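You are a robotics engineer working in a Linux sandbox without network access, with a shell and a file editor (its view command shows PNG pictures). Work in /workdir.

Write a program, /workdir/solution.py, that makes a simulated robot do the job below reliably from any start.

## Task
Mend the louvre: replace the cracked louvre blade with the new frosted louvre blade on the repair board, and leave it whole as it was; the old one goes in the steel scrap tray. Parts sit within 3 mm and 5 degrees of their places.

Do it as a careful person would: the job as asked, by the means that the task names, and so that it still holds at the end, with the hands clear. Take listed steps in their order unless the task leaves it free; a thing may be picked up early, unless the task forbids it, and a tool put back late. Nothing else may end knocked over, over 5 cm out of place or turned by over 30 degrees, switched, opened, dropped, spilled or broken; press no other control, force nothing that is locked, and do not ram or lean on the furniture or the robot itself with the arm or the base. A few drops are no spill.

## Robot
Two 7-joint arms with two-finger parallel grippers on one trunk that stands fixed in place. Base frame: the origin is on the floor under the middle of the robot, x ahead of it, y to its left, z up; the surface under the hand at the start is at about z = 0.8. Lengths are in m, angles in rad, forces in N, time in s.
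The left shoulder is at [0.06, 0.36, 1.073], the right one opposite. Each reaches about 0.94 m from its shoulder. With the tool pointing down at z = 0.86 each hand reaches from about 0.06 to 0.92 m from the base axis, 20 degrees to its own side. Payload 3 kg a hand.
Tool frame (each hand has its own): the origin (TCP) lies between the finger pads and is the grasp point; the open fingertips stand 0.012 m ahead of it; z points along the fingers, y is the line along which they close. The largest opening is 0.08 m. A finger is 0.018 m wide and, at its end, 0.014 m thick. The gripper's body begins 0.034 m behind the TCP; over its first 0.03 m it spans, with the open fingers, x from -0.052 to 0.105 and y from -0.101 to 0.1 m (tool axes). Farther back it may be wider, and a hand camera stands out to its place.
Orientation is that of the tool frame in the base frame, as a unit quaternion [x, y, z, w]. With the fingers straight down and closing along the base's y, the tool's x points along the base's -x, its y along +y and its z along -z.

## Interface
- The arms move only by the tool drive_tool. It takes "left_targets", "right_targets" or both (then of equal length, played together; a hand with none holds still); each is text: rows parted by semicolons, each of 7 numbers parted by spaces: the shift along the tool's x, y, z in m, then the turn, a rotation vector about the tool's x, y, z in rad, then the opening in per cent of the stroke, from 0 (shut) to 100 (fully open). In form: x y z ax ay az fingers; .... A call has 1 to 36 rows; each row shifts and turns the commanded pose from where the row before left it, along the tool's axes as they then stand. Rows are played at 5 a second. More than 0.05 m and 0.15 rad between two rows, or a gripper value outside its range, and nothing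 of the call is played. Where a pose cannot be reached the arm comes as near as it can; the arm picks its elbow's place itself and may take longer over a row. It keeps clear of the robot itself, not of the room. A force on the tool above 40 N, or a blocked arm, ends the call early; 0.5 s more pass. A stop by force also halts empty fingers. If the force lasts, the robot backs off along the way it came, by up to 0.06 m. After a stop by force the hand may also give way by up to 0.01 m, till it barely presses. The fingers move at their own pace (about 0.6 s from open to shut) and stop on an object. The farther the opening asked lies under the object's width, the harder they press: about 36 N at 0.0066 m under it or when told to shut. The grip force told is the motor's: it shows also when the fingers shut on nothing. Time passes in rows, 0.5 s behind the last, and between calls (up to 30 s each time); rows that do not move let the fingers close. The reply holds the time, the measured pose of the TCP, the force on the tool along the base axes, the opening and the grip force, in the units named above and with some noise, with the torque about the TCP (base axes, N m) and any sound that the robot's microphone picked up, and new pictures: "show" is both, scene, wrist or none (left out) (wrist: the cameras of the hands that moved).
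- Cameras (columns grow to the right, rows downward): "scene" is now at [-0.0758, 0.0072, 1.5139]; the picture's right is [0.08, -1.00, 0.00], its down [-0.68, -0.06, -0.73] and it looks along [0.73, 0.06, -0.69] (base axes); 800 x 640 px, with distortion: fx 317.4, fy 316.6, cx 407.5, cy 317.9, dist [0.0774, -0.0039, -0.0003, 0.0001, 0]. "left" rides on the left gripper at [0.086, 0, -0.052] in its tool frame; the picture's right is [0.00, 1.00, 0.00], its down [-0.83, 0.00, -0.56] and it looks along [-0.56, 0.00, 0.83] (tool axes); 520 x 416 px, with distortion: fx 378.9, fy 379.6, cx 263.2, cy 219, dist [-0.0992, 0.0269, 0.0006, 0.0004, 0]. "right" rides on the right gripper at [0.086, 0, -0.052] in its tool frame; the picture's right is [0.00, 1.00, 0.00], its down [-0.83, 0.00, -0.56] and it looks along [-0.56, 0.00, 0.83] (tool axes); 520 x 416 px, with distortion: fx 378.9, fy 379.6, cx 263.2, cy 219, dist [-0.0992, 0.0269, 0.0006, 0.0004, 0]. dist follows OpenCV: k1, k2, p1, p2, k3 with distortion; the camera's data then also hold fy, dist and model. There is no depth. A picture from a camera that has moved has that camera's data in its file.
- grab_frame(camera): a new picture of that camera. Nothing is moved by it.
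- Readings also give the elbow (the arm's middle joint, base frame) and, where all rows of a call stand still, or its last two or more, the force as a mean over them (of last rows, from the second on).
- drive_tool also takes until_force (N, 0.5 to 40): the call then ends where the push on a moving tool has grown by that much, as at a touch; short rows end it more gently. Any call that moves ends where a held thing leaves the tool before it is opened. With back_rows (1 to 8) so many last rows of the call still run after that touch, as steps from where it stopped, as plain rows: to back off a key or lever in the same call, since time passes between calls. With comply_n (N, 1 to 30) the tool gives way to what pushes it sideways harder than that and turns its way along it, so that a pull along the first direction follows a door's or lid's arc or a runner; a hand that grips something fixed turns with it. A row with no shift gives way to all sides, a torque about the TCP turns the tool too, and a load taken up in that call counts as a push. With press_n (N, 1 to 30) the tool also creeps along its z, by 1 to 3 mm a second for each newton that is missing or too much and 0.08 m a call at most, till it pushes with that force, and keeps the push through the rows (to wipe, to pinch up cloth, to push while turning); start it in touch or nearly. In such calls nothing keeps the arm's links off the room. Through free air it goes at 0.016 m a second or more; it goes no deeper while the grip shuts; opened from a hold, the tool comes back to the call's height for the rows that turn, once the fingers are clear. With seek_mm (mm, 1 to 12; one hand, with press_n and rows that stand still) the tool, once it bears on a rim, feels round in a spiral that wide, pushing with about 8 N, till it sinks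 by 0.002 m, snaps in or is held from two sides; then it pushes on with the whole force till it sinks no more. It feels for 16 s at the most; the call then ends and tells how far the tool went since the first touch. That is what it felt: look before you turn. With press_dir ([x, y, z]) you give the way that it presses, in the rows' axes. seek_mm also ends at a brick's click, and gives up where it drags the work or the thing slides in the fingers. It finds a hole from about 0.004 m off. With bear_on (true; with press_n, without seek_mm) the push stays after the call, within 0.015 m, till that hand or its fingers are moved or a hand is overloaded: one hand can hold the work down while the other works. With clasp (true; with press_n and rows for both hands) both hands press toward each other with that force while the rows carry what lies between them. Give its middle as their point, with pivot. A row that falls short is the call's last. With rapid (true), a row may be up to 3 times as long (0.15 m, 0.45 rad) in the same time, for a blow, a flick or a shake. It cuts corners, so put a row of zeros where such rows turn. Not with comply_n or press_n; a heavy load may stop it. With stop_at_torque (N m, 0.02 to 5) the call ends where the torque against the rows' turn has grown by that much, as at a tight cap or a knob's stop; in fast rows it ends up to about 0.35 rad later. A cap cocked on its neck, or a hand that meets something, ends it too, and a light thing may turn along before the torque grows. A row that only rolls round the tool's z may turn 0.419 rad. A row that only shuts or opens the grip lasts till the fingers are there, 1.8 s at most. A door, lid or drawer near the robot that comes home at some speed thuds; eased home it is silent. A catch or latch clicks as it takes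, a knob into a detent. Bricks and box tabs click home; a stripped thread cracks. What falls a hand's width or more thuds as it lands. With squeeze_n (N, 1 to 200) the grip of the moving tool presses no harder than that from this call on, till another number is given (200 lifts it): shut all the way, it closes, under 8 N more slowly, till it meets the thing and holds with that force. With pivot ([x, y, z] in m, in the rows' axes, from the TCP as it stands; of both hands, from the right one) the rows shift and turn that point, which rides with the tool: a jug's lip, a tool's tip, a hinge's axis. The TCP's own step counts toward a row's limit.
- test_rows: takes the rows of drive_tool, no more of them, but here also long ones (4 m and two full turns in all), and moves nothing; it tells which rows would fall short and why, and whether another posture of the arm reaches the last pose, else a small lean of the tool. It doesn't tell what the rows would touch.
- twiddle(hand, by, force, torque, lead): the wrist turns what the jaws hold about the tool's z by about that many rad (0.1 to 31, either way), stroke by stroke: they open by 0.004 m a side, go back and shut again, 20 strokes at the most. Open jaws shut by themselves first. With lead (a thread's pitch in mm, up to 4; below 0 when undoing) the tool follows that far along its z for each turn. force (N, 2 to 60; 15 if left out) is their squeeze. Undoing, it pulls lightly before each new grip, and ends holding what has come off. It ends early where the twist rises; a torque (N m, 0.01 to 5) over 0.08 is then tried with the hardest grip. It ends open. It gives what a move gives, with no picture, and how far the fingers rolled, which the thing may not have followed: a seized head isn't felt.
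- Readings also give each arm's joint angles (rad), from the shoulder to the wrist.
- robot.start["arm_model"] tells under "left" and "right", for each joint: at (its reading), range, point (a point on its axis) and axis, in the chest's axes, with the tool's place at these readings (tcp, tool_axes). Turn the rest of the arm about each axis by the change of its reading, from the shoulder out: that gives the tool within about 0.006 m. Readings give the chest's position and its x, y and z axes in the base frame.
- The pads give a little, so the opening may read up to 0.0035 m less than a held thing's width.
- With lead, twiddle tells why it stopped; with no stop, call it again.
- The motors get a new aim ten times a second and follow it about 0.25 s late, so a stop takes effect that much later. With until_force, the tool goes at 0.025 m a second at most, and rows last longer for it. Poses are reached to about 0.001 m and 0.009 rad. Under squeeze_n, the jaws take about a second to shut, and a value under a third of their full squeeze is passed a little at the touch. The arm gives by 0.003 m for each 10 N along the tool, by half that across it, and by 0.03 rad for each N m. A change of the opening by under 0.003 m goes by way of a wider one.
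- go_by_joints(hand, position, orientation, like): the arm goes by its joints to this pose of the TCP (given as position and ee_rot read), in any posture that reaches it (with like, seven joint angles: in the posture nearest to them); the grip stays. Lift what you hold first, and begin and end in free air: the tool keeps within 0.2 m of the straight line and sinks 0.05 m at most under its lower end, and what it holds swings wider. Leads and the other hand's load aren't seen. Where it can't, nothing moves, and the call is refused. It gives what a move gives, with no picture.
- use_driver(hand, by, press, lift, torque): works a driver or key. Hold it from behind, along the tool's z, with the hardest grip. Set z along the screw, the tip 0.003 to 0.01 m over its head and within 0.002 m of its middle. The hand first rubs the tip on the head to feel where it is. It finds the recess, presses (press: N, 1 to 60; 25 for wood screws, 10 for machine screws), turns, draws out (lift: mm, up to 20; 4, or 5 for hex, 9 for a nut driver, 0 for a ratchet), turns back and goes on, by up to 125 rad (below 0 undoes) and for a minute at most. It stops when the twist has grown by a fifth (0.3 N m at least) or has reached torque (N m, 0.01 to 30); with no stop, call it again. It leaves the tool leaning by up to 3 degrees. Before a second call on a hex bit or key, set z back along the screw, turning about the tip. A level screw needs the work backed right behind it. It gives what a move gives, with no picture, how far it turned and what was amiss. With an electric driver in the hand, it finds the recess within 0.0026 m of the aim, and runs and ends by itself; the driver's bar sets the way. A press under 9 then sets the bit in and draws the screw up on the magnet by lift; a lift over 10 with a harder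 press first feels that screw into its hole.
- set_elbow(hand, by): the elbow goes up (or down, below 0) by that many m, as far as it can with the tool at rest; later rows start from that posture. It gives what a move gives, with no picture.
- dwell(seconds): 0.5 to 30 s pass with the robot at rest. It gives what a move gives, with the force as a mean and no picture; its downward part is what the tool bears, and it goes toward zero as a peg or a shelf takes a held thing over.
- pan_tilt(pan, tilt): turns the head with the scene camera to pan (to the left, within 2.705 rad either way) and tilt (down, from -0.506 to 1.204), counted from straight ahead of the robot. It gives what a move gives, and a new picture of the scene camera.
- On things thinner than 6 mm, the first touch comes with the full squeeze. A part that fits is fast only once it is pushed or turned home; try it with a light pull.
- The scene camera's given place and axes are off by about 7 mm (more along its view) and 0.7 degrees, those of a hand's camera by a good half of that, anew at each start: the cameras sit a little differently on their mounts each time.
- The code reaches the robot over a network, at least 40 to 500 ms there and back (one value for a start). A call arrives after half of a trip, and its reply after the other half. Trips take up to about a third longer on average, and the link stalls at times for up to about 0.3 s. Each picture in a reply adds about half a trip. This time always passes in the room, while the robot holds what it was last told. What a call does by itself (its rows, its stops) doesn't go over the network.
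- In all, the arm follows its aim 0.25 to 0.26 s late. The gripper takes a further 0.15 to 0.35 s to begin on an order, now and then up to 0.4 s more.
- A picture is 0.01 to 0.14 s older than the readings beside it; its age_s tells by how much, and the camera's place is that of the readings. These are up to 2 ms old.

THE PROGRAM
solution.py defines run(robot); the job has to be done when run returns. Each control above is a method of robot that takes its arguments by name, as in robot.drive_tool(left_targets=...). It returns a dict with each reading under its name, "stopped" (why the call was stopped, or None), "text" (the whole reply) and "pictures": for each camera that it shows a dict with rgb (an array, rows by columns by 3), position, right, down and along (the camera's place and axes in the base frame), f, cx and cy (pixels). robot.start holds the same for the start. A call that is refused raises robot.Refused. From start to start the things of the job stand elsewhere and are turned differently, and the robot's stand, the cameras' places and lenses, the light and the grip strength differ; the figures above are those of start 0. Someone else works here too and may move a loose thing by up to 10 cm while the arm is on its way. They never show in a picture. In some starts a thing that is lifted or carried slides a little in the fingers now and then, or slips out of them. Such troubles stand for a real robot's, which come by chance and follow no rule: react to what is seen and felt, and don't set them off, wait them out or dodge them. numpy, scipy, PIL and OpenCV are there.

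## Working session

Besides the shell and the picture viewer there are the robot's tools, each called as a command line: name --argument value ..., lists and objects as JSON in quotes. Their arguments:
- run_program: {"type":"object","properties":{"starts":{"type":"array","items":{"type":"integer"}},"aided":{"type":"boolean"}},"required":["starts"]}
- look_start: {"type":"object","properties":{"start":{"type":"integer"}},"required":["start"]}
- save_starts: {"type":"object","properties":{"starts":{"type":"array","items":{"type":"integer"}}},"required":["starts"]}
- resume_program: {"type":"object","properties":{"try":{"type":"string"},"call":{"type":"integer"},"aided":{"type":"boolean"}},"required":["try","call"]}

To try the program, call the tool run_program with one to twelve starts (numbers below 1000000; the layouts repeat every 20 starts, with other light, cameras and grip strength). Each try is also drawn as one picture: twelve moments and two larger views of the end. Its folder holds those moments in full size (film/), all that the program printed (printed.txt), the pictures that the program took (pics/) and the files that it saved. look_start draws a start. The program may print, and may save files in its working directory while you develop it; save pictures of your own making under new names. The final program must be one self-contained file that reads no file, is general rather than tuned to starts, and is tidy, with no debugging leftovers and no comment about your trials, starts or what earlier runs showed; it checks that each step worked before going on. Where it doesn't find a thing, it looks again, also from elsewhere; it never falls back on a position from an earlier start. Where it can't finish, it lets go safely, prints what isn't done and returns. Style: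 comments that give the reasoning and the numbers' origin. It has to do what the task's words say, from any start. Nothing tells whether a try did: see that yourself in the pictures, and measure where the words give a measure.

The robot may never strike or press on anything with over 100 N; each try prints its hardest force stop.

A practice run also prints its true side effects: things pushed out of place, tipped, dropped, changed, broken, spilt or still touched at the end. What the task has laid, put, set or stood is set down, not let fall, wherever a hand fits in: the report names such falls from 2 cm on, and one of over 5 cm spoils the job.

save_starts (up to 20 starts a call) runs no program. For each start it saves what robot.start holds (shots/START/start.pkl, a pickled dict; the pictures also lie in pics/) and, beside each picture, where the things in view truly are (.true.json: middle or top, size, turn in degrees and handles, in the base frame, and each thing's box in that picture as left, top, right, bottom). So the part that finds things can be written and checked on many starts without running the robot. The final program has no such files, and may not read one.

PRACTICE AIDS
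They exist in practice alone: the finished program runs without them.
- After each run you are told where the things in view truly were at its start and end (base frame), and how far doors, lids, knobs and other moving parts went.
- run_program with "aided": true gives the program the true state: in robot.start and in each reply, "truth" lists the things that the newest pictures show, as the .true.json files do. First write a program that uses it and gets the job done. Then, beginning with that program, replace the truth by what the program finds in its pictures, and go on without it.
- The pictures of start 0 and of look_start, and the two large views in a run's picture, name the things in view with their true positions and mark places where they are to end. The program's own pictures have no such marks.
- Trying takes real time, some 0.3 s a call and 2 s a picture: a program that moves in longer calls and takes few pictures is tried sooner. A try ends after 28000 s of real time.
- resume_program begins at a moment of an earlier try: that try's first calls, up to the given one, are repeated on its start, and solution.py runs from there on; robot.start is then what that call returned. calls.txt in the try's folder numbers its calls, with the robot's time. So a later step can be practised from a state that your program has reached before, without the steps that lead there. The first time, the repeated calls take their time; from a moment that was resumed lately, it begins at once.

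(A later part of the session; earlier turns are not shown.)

```bash
cd /workdir && ls -la . src dev && cat src/a_geom.py
```

```text
.:
total 88
drwxr-xr-x 11 agent agent  4096 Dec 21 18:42 .
drwxr-xr-x 22 root  root   4096 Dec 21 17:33 ..
drwxr-xr-x  2 agent agent  4096 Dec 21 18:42 __pycache__
drwxr-xr-x  2 agent agent  4096 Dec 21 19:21 dev
drwxr-xr-x  2 agent agent  4096 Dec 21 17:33 pics
drwxr-xr-x 18 agent agent  4096 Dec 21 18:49 runs
drwxr-xr-x 42 agent agent  4096 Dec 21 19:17 shots
-rw-r--r--  1 agent agent 43606 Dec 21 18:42 solution.py
drwxr-xr-x  2 agent agent  4096 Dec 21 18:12 src
drwxr-xr-x  2 agent agent  4096 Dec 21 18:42 src_v1
drwxr-xr-x  3 agent agent  4096 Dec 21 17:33 start0
drwxr-xr-x  2 agent agent  4096 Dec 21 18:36 v

dev:
total 168
drwxr-xr-x  2 agent agent 4096 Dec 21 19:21 .
drwxr-xr-x 11 agent agent 4096 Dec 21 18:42 ..
-rw-r--r--  1 agent agent 2462 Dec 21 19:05 ba.pkl
-rw-r--r--  1 agent agent 6582 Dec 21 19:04 ba.py
-rw-r--r--  1 agent agent 3015 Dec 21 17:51 base.py
-rwxr-xr-x  1 agent agent  196 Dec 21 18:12 build.sh
-rw-r--r--  1 agent agent 3934 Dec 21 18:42 debug.py
-rw-r--r--  1 agent agent 4154 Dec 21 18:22 dry.py
-rw-r--r--  1 agent agent  189 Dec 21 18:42 dry_patch.py
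-rw-r--r--  1 agent agent 1195 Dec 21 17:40 e1.py
-rw-r--r--  1 agent agent 1482 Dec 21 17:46 e2.py
-rw-r--r--  1 agent agent 1414 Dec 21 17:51 e3.py
-rw-r--r--  1 agent agent 1880 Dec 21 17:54 e4.py
-rw-r--r--  1 agent agent 4366 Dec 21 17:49 fit0.py
-rw-r--r--  1 agent agent 2952 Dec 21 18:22 kin.py
-rw-r--r--  1 agent agent 1798 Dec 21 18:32 lib.py
-rw-r--r--  1 agent agent  544 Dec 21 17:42 mont.py
-rw-r--r--  1 agent agent 1389 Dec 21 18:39 obs.py
-rw-r--r--  1 agent agent  927 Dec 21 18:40 obs2.py
-rw-r--r--  1 agent agent 1210 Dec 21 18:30 show.py
-rw-r--r--  1 agent agent  882 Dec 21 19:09 slides.py
-rw-r--r--  1 agent agent 2508 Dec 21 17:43 t1.py
-rw-r--r--  1 agent agent  485 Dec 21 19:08 t10.py
-rw-r--r--  1 agent agent  555 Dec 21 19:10 t11.py
-rw-r--r--  1 agent agent  914 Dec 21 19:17 t12.py
-rw-r--r--  1 agent agent  834 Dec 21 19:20 t13.py
-rw-r--r--  1 agent agent  402 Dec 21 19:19 t14.py
-rw-r--r--  1 agent agent 1288 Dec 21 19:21 t15.py
-rw-r--r--  1 agent agent 2099 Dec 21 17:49 t2.py
-rw-r--r--  1 agent agent 3207 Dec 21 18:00 t3.py
-rw-r--r--  1 agent agent  630 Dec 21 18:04 t4.py
-rw-r--r--  1 agent agent  453 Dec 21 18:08 t5.py
-rw-r--r--  1 agent agent  829 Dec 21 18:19 t6.py
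-rw-r--r--  1 agent agent 1505 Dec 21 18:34 t7.py
-rw-r--r--  1 agent agent  593 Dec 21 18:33 t8.py
-rw-r--r--  1 agent agent 1351 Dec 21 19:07 t9.py
-rw-r--r--  1 agent agent 1601 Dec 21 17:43 tools.py
-rw-r--r--  1 agent agent 1286 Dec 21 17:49 x2.json
-rw-r--r--  1 agent agent 2339 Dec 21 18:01 x3.json

src:
total 64
drwxr-xr-x  2 agent agent  4096 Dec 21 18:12 .
drwxr-xr-x 11 agent agent  4096 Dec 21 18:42 ..
-rw-r--r--  1 agent agent  7224 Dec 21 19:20 a_geom.py
-rw-r--r--  1 agent agent 17912 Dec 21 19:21 b_vision.py
-rw-r--r--  1 agent agent  4426 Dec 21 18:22 c_hand.py
-rw-r--r--  1 agent agent 13295 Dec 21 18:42 d_job.py
-rw-r--r--  1 agent agent   384 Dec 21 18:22 z_run.py
import cv2
import numpy as np
from scipy.optimize import least_squares
from scipy.spatial.transform import Rotation

MM = 1e-3
DEG = np.pi / 180
EX, EY, EZ = np.eye(3)


class Failed(Exception):
    """A step that could not be done; the text says which."""


class Slipped(Failed):
    """A part has left the fingers."""


# ---------------------------------------------------------------- poses (4 x 4 matrices)

def pose(position=(0, 0, 0), turn=(0, 0, 0)):
    """A pose from a position and a rotation vector or matrix."""
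    out = np.eye(4)
    turn = np.asarray(turn, float)
    out[:3, :3] = turn if turn.ndim == 2 else Rotation.from_rotvec(turn).as_matrix()
    out[:3, 3] = position
    return out


def shift(x=0.0, y=0.0, z=0.0):
    return pose((x, y, z))


def turned(axis, angle):
    return pose(turn=np.asarray(axis) * angle)


def tool_axes(along, closing):
    """A tool orientation from the fingers' direction and their closing line."""
    return pose(turn=np.column_stack([np.cross(closing, along), closing, along]))


def inv(p):
    return pose(-p[:3, :3].T @ p[:3, 3], p[:3, :3].T)


def apply(p, points):
    return np.asarray(points, float) @ p[:3, :3].T + p[:3, 3]


def rotvec(p):
    return Rotation.from_matrix(p[:3, :3]).as_rotvec()


def heading(p):
    return np.arctan2(p[1, 0], p[0, 0])


def difference(a, b):
    """Distance and angle between two poses."""
    d = inv(a) @ b
    return np.linalg.norm(d[:3, 3]), np.linalg.norm(rotvec(d))


def between(a, b, share):
    """The pose that share of the way from a to b: straight line, even turn."""
    turn = a @ pose(turn=share * rotvec(inv(a) @ b))
    return pose(a[:3, 3] + share * (b[:3, 3] - a[:3, 3]), turn[:3, :3])


def levelled(p, height):
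    """p at this height, and turned a little so that its most upright axis is quite upright."""
    axis = p[:3, np.abs(p[2, :3]).argmax()]
    return pose((*p[:2, 3], height), (pose(turn=np.cross(axis, EZ) / axis[2]) @ p)[:3, :3])


def unit(v):
    return v / np.linalg.norm(v, axis=-1, keepdims=True)


# ---------------------------------------------------------------- shapes (lists of boxes)

def box(x, y, z, frame=np.eye(4)):
    """A box from its three spans in mm, as (pose of its middle, half sizes)."""
    spans = np.array([x, y, z], float) * MM
    return frame @ pose(spans.mean(1)), np.abs(spans[:, 1] - spans[:, 0]) / 2


def placed(p, boxes):
    return [(p @ middle, half) for middle, half in boxes]


def edge_points(boxes, spacing):
    """Points along all edges of the boxes, and the normals of the two faces that meet at each."""
    points, faces = [], []
    for middle, half in boxes:
        for axis in range(3):
            count, across = int(round(2 * half[axis] / spacing)), [(axis + 1) % 3, (axis + 2) % 3]
            for signs in ((1, 1), (1, -1), (-1, 1), (-1, -1)) if count else ():
                local = np.empty((count, 3))
                local[:, axis] = (np.arange(count) + 0.5) * 2 / count - 1
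                local[:, across] = signs
                points.append(apply(middle, local * half))
                faces.append(np.tile((middle[:3, across] * signs).T, (count, 1, 1)))
    return np.vstack(points), *np.vstack(faces).swapaxes(0, 1)


def hidden(eye, points, boxes):
    """Which points have a box between them and the eye. The boxes are shrunk by 0.3 mm so
    that an edge is not hidden by the box it belongs to."""
    out = np.zeros(len(points), bool)
    for middle, half in boxes:
        start = (eye - middle[:3, 3]) @ middle[:3, :3]
        ray = (points - eye) @ middle[:3, :3] + 1e-12
        half = np.maximum(half - 0.3 * MM, 1e-6)
        a, b = (-half - start) / ray, (half - start) / ray
        enter, leave = np.minimum(a, b).max(1), np.maximum(a, b).min(1)
        out |= (enter < leave) & (enter < 1) & (leave > 0)
    return out


def clearance(some, others):
    """Least distance between two shapes, below zero where they overlap. Two boxes come
    nearest at an edge of one of them, so points on the edges are enough."""
    least = np.inf
    for first, second in ((some, others), (others, some)):
        points = edge_points(first, 4 * MM)[0]
        for middle, half in second:
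            over = np.abs(apply(inv(middle), points)) - half
            distance = np.linalg.norm(np.maximum(over, 0), axis=1) + np.minimum(over.max(1), 0)
            least = min(least, distance.min())
    return least


# The parts' sizes were measured from close pictures taken from many sides. Things that stand
# on the repair board have their origin on it, with x away from the robot and y to its left.
BOARD_Z = 0.808
ROUNDING = 1.1 * MM

# A blade: x across its width (the way it slides in), y along its length, z its normal.
BLADE = [box((-40, 40), (-90, 90), (-2.45, 2.45))]
BLADE_HALF_WIDTH = 0.040
SLOPE = 35 * DEG
SEATS = [shift(z=height * MM) @ turned(EY, SLOPE) for height in (65, 121, 177)]

# The keeper bar: origin in the middle of its foot, x toward the tab that hooks over the pin.
KEEPER = [box((-5, 5), (-7.9, 7.9), (0, 241)), box((5, 45.5), (-8, 8), (210.6, 215.9))]
KEEPER_SEAT = shift(-41.3 * MM, -62.1 * MM, 26 * MM)
SOCKET_DEPTH = 0.0114

FRAME = [box((-59.8, 60.2), (-111.7, 111.7), (1, 25.3)),
         box((-20, 34.2), (91.4, 103.3), (25.3, 224.7)),
         box((-20, 34.2), (-91.4, -103.3), (25.3, 224.7)),
         box((-19.8, 34.2), (-103.3, 103.3), (224.7, 236.8)),
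         box((-12, 12), (-15, 15), (-0.7, 11.4), KEEPER_SEAT)]
SOCKET_MOUTH = [box((-6.3, 6.3), (-9.3, 9.3), (11.3, 11.7), KEEPER_SEAT)]
# Each slot is a pair of rails on either jamb, 6.3 mm apart; the lower rail reaches 8 mm
# farther out than the upper one.
RAILS = [box(reach, (side * 80.7, side * 91.2), height, seat)
         for seat in SEATS for side in (1, -1)
         for reach, height in (((-20, 43.5), (-5.7, -2.5)), ((-12.3, 43.2), (3.8, 6.8)))]

# The rack holds the new blade on edge in a slot that is open at both ends.
RACK = [box((-74.5, 74.5), (side * 3.4, side * 26), (1, 28.3)) for side in (1, -1)]
RACK_BLOCK = [box((-112, -78), (-83, -43), (1, 30.3))]
RACK_SEAT = shift(z=48.5 * MM) @ tool_axes(EY, -EX)

# The tray: half its outer length and width, and its height; its walls are 3 mm thick.
TRAY_SIZE = (0.1125, 0.0575, 0.035)
TRAY_FLOOR = 0.005
TRAY = ([box((-112.5, 112.5), (side * 54.5, side * 57.5), (1, 35)) for side in (1, -1)]
        + [box((side * 109.5, side * 112.5), (-57.5, 57.5), (1, 35)) for side in (1, -1)])
TRAY_HALF_WIDTH = 0.0545

FINGERTIP = 0.012
STROKE = 0.080
CAMERA_ON_TOOL = pose((0.086, 0, -0.052), [[0, -0.8273, -0.5618], [1, 0, 0], [0, -0.5618, 0.8273]])
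DOWN = tool_axes(-EZ, EY)


def hand_shape(gap):
    """Fingers, body, side box, camera and wrist in the tool frame."""
    half = gap / 2 / MM
    fingers = [box((-10, 10), (side * half, side * (half + thick)), span)
               for side in (1, -1) for thick, span in ((15, (-7, 12)), (27, (-34, -7)))]
    return fingers + [box((-21, 21), (-102, 102), (-105, -34)),
                      box((-53, -21), (-30, 30), (-85, -44)),
                      box((21, 105), (-15, 15), (-100, -58)),
                      box((-46, 46), (-46, 46), (-260, -95)),
                      box((20, 85), (20, 85), (-150, -105))]
```

```bash
cd /workdir && cat src/b_vision.py
```

```text
# ---------------------------------------------------------------- seeing

class View:
    """One picture and its camera. mount is that camera's error on its mount: a shift and a
    turn in the camera's axes."""

    def __init__(self, camera, picture, mount, in_the_way=()):
        self.camera = camera
        self.mount = mount
        self.in_the_way = list(in_the_way)
        self.rgb = cv2.GaussianBlur(picture["rgb"].astype(np.float32), (0, 0), 0.6)
        self.size = np.array(self.rgb.shape[1::-1])
        axes = np.column_stack([picture["right"], picture["down"], picture["along"]])
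        self.told = pose(picture["position"], Rotation.from_matrix(axes).as_matrix())
        self.focal = np.array([picture["f"], picture.get("fy", picture["f"])])
        self.centre = np.array([picture["cx"], picture["cy"]])
        self.lens = picture.get("dist", np.zeros(5))

    @property
    def pose(self):
        return self.told @ pose(self.mount[:3], self.mount[3:])

    def project(self, points):
        """Pixels of points (OpenCV's lens model); far outside for what the lens can't see."""
        local = apply(inv(self.pose), points)
        depth = np.maximum(local[..., 2], 1e-3)
        x, y = local[..., 0] / depth, local[..., 1] / depth
        k1, k2, p1, p2, k3 = self.lens
        r = x * x + y * y
        radial = 1 + r * (k1 + r * (k2 + r * k3))
        bent = np.stack([x * radial + 2 * p1 * x * y + p2 * (r + 2 * x * x),
                         y * radial + p1 * (r + 2 * y * y) + 2 * p2 * x * y], -1)
        return np.where((r > 3)[..., None], -1000.0, bent * self.focal + self.centre)

    def sees(self, points, others):
        pixels = self.project(points)
        shown = ((pixels > 5) & (pixels < self.size - 6)).all(1)
        shown[shown] = ~hidden(self.pose[:3, 3], points[shown], others + self.in_the_way)
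        return shown

    def outline(self, boxes, others, spacing):
        """The edge points of boxes that show here, their pixels and the normals there."""
        points, a, b = edge_points(boxes, spacing)
        shown = self.sees(points, boxes + others)
        points, a, b = points[shown], a[shown], b[shown]
        directions = np.cross(a, b)
        # A rounded edge shows where the ray grazes it or, seen from the front, half way round.
        grazed = unit(np.cross(directions, points - self.pose[:3, 3]))
        on_a, on_b = (np.sum(grazed * face, 1, keepdims=True) for face in (a, b))
        points = points + ROUNDING * (np.where(on_a * on_b > 0, grazed * np.sign(on_a), unit(a + b)) - a - b)
        pixels = self.project(points)
        along = unit(self.project(points + directions * 0.1 * MM) - pixels + 1e-9)
        return points, pixels, along[:, ::-1] * (-1, 1)

    def sample(self, image, pixels):
        """The image's values at pixels, an array of rows by columns by 2."""
        return cv2.remap(image, pixels.astype(np.float32), None, cv2.INTER_LINEAR)

    def colours(self, points):
        return self.sample(self.rgb, self.project(points)[None])[0]

    def edge_offsets(self, pixels, normals, reach):
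        """How far along each normal the picture's nearest clear edge lies, and its contrast
        in grey levels per pixel (0 where there is none within reach)."""
        steps = np.arange(-reach - 1, reach + 1.01, 0.5)
        line = pixels[:, None] + normals[:, None] * steps[:, None]
        sideways = (normals[:, ::-1] * (-1, 1))[:, None]
        # Averaging along the edge keeps grain and texture from counting as edges.
        profile = np.mean([cv2.remap(self.rgb, (line + k * sideways).astype(np.float32), None,
                                     cv2.INTER_CUBIC, borderMode=cv2.BORDER_REPLICATE)
                           for k in (-2, -1, 0, 1, 2)], 0)
        slope = np.linalg.norm(profile[:, 2:] - profile[:, :-2], axis=2)
        before, here, after, steps = slope[:, :-2], slope[:, 1:-1], slope[:, 2:], steps[2:-2]
        merit = ((here > before) & (here >= after) & (here > 6)) * np.sqrt(here) \
            * np.exp(-0.5 * (steps / (0.6 * reach)) ** 2)
        best = np.arange(len(pixels)), merit.argmax(1)
        a, b, c = before[best], here[best], after[best]
        offsets = steps[best[1]] + 0.25 * (a - c) / np.minimum(a - 2 * b + c, -1e-6)
        # Blur spreads the bright side into the dark one, by 0.74 pixel between black and white.
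        ahead, behind = (profile[best[0], np.clip(best[1] + k, 0, len(steps) + 3)].mean(1) for k in (5, -1))
        return offsets + 0.74 * (ahead - behind) / (ahead + behind + 20), b * (merit[best] > 0)

    def edge_maps(self, blur):
        """For eight directions, how much each pixel looks like an edge with that normal."""
        dx = cv2.Sobel(self.rgb, cv2.CV_32F, 1, 0) / 4
        dy = cv2.Sobel(self.rgb, cv2.CV_32F, 0, 1) / 4
        slopes = [np.linalg.norm(dx * np.cos(a) + dy * np.sin(a), axis=2).astype(np.float32)
                  for a in np.arange(8) * np.pi / 8]
        maps = []
        for k in range(8):
            excess = np.maximum(slopes[k] - 2 * slopes[(k + 4) % 8], 0)
            maps.append(cv2.GaussianBlur(excess / (excess + 15), (0, 0), blur))
        return np.array(maps)

    def support(self, boxes, others=()):
        """The share of a shape's outline that has an edge within a pixel of it. It is the
        geometric mean over two crossing directions, so that long sides alone can't earn it."""
        points, pixels, normals = self.outline(boxes, list(others), 3 * MM)
        if len(points) < 10:
            return 0.0
        offsets, contrast = self.edge_offsets(pixels, normals, 2)
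        met = normals[(np.abs(offsets) < 1) & (contrast > 10)]
        return float(np.sqrt(max(0, np.linalg.det(met.T @ met)) / (np.linalg.det(normals.T @ normals) + 1e-9)))


def redness(rgb):
    """0.2 to 0.45 on the keeper under any cast; 0 on grey, wood and orange, where green exceeds blue."""
    r, g, b = np.moveaxis(rgb, -1, 0)
    return np.maximum(r - g - np.abs(g - b), 0) / (r + g + b + 10)


def warmth(rgb):
    """About 0.25 on wood and 0 on steel, give or take 0.08 for the camera's cast."""
    return (rgb[..., 0] - rgb[..., 2]) / (rgb.sum(-1) + 10)


def search(view, boxes, guess, reach, swing, others=(), keep=4):
    """Try a shape on a grid of poses: slid by up to reach along the axes of guess, and turned by
    up to swing about its z. Returns the few poses where its outline lies best on the picture's
    edges. The grid is 2 pixels fine, or coarser with blurred edges and a second pass."""
    middle = apply(guess, np.mean([m[:3, 3] for m, _ in boxes], 0))
    pixel = np.linalg.norm(middle - view.pose[:3, 3]) / view.focal[0]
    step = 2 * pixel
    while np.prod(2 * np.round(np.divide(reach, step)) + 1) > 2500:
        step *= 1.1
    maps = view.edge_maps(0.6 * step / pixel)
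    ticks = [np.arange(-round(r / step), round(r / step) + 1) * step for r in reach]
    slides = np.stack(np.meshgrid(*ticks), -1).reshape(-1, 3)
    # A turn of step / 0.1 m moves the ends of these parts by about one step.
    angles = np.linspace(-swing, swing, 2 * round(swing * 0.1 / step) + 3)
    scores = []
    for angle in angles:
        shape = placed(guess @ turned(EZ, angle), boxes)
        points, a, b = edge_points(shape, 12 * MM)
        shown = ~hidden(view.pose[:3, 3], points, shape + list(others) + view.in_the_way)
        points, directions = points[shown], np.cross(a, b)[shown]
        along = view.project(points + directions * MM) - view.project(points)
        bins = np.round(np.arctan2(along[:, 0], -along[:, 1]) * 8 / np.pi).astype(int) % 8
        pixels = np.round(view.project(points + (slides @ guess[:3, :3].T)[:, None])).astype(int)
        inside = ((pixels >= 0) & (pixels < view.size)).all(-1)
        pixels[~inside] = 0
        scores.append((maps[bins, pixels[..., 1], pixels[..., 0]] * inside).sum(1) / max(1, len(points)))
    scores, found = np.array(scores), []
    for _ in range(keep):
        turn, slide = np.unravel_index(scores.argmax(), scores.shape)
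        best = guess @ pose(slides[slide], angles[turn] * EZ)
        if step > 3 * pixel:
            best = search(view, boxes, best, np.minimum(reach, 1.5 * step), 15 * step, others, 1)[0]
        found.append(best)
        scores[max(0, turn - 2):turn + 3, np.abs(slides - slides[slide]).max(1) < 2.5 * step] = -1
    return found


class Target:
    """A shape to be fitted: where it is thought to be, and how far (one standard deviation,
    shifts then turns, in its own axes) it may be from there."""

    def __init__(self, boxes, guess, spread):
        self.boxes, self.guess, self.spread = boxes, guess, np.array(spread, float)
        self.pose = guess

    @property
    def shape(self):
        return placed(self.pose, self.boxes)


# A hand camera is said to sit about 4 mm and 0.4 degrees off its given place.
HAND_MOUNT = np.repeat([4 * MM, 0.4 * DEG], 3)
# What stands on the board is level and at the board's height; only x, y and heading are open.
STANDING = (20 * MM, 20 * MM, 0.2 * MM, 0.001, 0.001, 0.2)
# Neighbouring points of an edge share their error, so each counts as less than its 0.3 pixel.
PIXEL_SPREAD = 1.5


def fit(views, targets, mounts, reaches=(4, 3, 2, 1.5, 1.5), others=()):
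    """Move the targets, and the cameras on their mounts, until the outlines lie on the edges in
    all views (robust Gauss-Newton, seeking edges ever nearer). mounts gives each camera's error
    as (mean, covariance); returns the same after these views."""
    cameras = sorted({view.camera for view in views})
    blocks = [slice(6 * k, 6 * k + 6) for k in range(len(cameras) + len(targets))]
    of_camera, of_target = dict(zip(cameras, blocks)), blocks[len(cameras):]
    prior = np.zeros((6 * len(blocks),) * 2)
    for camera, block in of_camera.items():
        prior[block, block] = np.linalg.inv(mounts[camera][1])
    state = np.zeros(len(prior))
    for target, block in zip(targets, of_target):
        prior[block, block] = np.diag(target.spread ** -2.0)
        away = inv(target.guess) @ target.pose
        state[block] = np.r_[away[:3, 3], rotvec(away)]
    information = prior

    def take_state():
        for view in views:
            view.mount = mounts[view.camera][0] + state[of_camera[view.camera]]
        for target, block in zip(targets, of_target):
            target.pose = target.guess @ pose(state[block][:3], state[block][3:])

    take_state()
    outlines = []
    for target, block in zip(targets, of_target):
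        rest = [b for t in targets if t is not target for b in t.shape] + list(others)
        for view in views:
            points, _, normals = view.outline(target.shape, rest, 3 * MM)
            if len(points):
                outlines.append((view, target, block, apply(inv(target.pose), points), normals))
    if not outlines:
        return mounts
    for reach in reaches:
        rows, misses, weights = [], [], []
        for view, target, block, local, normals in outlines:
            points = apply(target.pose, local)
            pixels = view.project(points)
            offsets, contrast = view.edge_offsets(pixels, normals, reach)
            # How many pixels the outline moves along its normal for a shift of the point.
            pull = np.column_stack([((view.project(points + 1e-5 * e) - pixels) * normals).sum(1)
                                    for e in np.eye(3)]) / 1e-5
            row = np.zeros((len(points), len(state)))
            for where, body, sign in ((block, target.pose, 1), (of_camera[view.camera], view.pose, -1)):
                twist = np.cross(points - body[:3, 3], pull)
                row[:, where] = sign * np.hstack([pull @ body[:3, :3], twist @ body[:3, :3]])
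            rows.append(row)
            misses.append(offsets)
            weights.append(np.minimum(contrast / 25, 1) ** 2 / PIXEL_SPREAD ** 2)
        rows, misses, weights = np.vstack(rows), np.concatenate(misses), np.concatenate(weights)
        step = np.zeros(len(state))
        for _ in range(8):
            trust = weights / (1 + ((misses - rows @ step) / (0.3 * reach)) ** 2)
            information = prior + (rows.T * trust) @ rows
            step = np.linalg.solve(information, (rows.T * trust) @ misses - prior @ state)
        state = state + step
        take_state()
    covariance = np.linalg.inv(information)
    return {**mounts, **{camera: (mounts[camera][0] + state[block], covariance[block, block])
                         for camera, block in of_camera.items()}}


def find(view, target, mounts, reach, swing, others=()):
    """Fit a target from where it is and from the best places of a search round there, since a fit
    only finds edges a few pixels away. It is left where most of its outline is borne out;
    returns that share."""
    tries = []
    for start in [target.pose, *search(view, target.boxes, target.pose, reach, swing, others)]:
        trial = Target(target.boxes, start, target.spread)
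        fit([view], [trial], mounts, others=others)
        tries.append((view.support(trial.shape, others), trial.pose))
    support, target.pose = max(tries, key=lambda t: t[0])
    return support


def hand_eye(views, places):
    """The louvre's pose and both hand cameras' errors on their mounts that best explain where
    each view by itself puts the louvre (places)."""
    corners = np.array([(0, y, z) for y in (-0.1, 0.1) for z in (0, 0.24)] + [(-0.06, 0, 0.1)])

    def unpack(x):
        return pose((x[0], x[1], BOARD_Z), x[2] * EZ), {"left": x[3:9], "right": x[9:]}

    def misses(x):
        louvre, errors = unpack(x)
        out = [x[3:] / np.tile(HAND_MOUNT, 2)]
        for view, place in zip(views, places):
            error = errors[view.camera]
            expected = apply(inv(view.told @ pose(error[:3], error[3:])) @ louvre, corners)
            out.append((expected - apply(inv(view.pose) @ place, corners)).ravel() / (0.5 * MM))
        return np.concatenate(out)

    return unpack(least_squares(misses, np.r_[places[0][:2, 3], heading(places[0]), np.zeros(12)]).x)


def mount_prior(offset, angle):
    return np.zeros(6), np.diag([offset ** 2] * 3 + [angle ** 2] * 3)


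def louvre_shape(blades=(0, 1, 2), keeper=True, fine=True):
    """The frame with the blades of these slots and perhaps the keeper; fine adds the small parts."""
    shape = FRAME + [b for k in blades for b in placed(SEATS[k], BLADE)]
    if keeper:
        shape = shape + placed(KEEPER_SEAT, KEEPER)
    if fine:
        shape = shape + RAILS + ([] if keeper else SOCKET_MOUTH)
    return shape


def spot_louvre(view):
    """The whole louvre's rough pose, or None. The keeper is the only tall red bar, so the socket is
    where an upright line is much redder than those beside it; the edges then give the heading."""
    xs, ys = np.arange(0.15, 0.85, 4 * MM), np.arange(-0.5, 0.5, 3 * MM)
    feet = np.stack(np.meshgrid(xs, ys, BOARD_Z + KEEPER_SEAT[2, 3]), -1).reshape(-1, 1, 3)
    bars = view.project(feet + np.outer(np.linspace(SOCKET_DEPTH, 0.24, 20), EZ))
    red = redness(view.rgb)
    ridge = np.clip(red - np.maximum(np.roll(red, 8, 1), np.roll(red, -8, 1)), 0, 0.15) / 0.15
    scores = np.concatenate([view.sample(ridge, part).mean(1) for part in np.array_split(bars, 4)])
    if scores.max() < 0.4:
        return None
    foot = feet[scores > 0.95 * scores.max(), 0].mean(0)
    shape = placed(inv(KEEPER_SEAT), louvre_shape(fine=False))
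    return search(view, shape, pose(foot), (0.03, 0.02, 0), 50 * DEG, keep=1)[0] @ inv(KEEPER_SEAT)


def spot_tray(view, guess, others):
    """The tray's pose near guess, or None. Its glinting steel gives poor edges, but it is grey with
    wood round it. So the picture's warmth is laid out on the plane of the rim, and the rim is put
    where the band just outside it is warmest against the inside."""
    cell, half_length, half_width, height = 1.5 * MM, *TRAY_SIZE
    ticks = np.arange(-170, 171) * cell
    offsets = np.stack(np.meshgrid(ticks, ticks, [height], indexing="ij"), -1)[:, :, 0]
    grid = offsets + guess[:3, 3]
    shown = view.sees(grid.reshape(-1, 3), others).reshape(grid.shape[:2]).astype(np.float32)
    warm = view.sample(warmth(view.rgb), view.project(grid))
    warm = (warm - np.percentile(warm[shown > 0], 30)) * shown
    best = (0.04, None)
    for angle in np.arange(-30, 30.1) * DEG:
        local = np.abs(apply(turned(EZ, -angle), offsets[70:-70, 70:-70]))
        beyond = np.maximum(local[..., 0] - half_length, local[..., 1] - half_width)
        band = np.abs(beyond) < 6 * MM
        outside, inside = band & (beyond > 0), (beyond <= 0) * (1 + 8 * band)
        weights = (outside / outside.sum() - inside / inside.sum()).astype(np.float32)
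        scores = cv2.filter2D(warm, -1, weights, borderType=cv2.BORDER_CONSTANT)[70:-70, 70:-70]
        if scores.max() > best[0]:
            x, y, _ = grid[70:-70, 70:-70].reshape(-1, 3)[scores.argmax()]
            best = scores.max(), pose((x, y, BOARD_Z), angle * EZ)
    return best[1]


def fit_held(own, across, louvre, part, mounts, others):
    """Fit the louvre and a part in the fingers to a view from that hand and one from the other.
    part.guess is the pads' frame. Returns how well the part is borne out in the second view."""
    # The arms' readings disagree by 1 to 2 mm, so the other camera lines itself up on the louvre.
    loose = {**mounts, across.camera: (mounts[across.camera][0], mount_prior(2 * MM, 0.003)[1])}
    fit([own, across], [louvre], loose, others=others + part.shape)
    lined_up = {across.camera: (across.mount, mounts[across.camera][1])}
    find(across, part, lined_up, (0.02, 0.035, 0), 15 * DEG, louvre.shape + others)
    part.guess = part.guess @ levelled(inv(part.guess) @ part.pose, 0)
    fit([own, across], [louvre, part], {**loose, across.camera: (across.mount, loose[across.camera][1])}, others=others)
    return across.support(part.shape, louvre.shape + others)
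```

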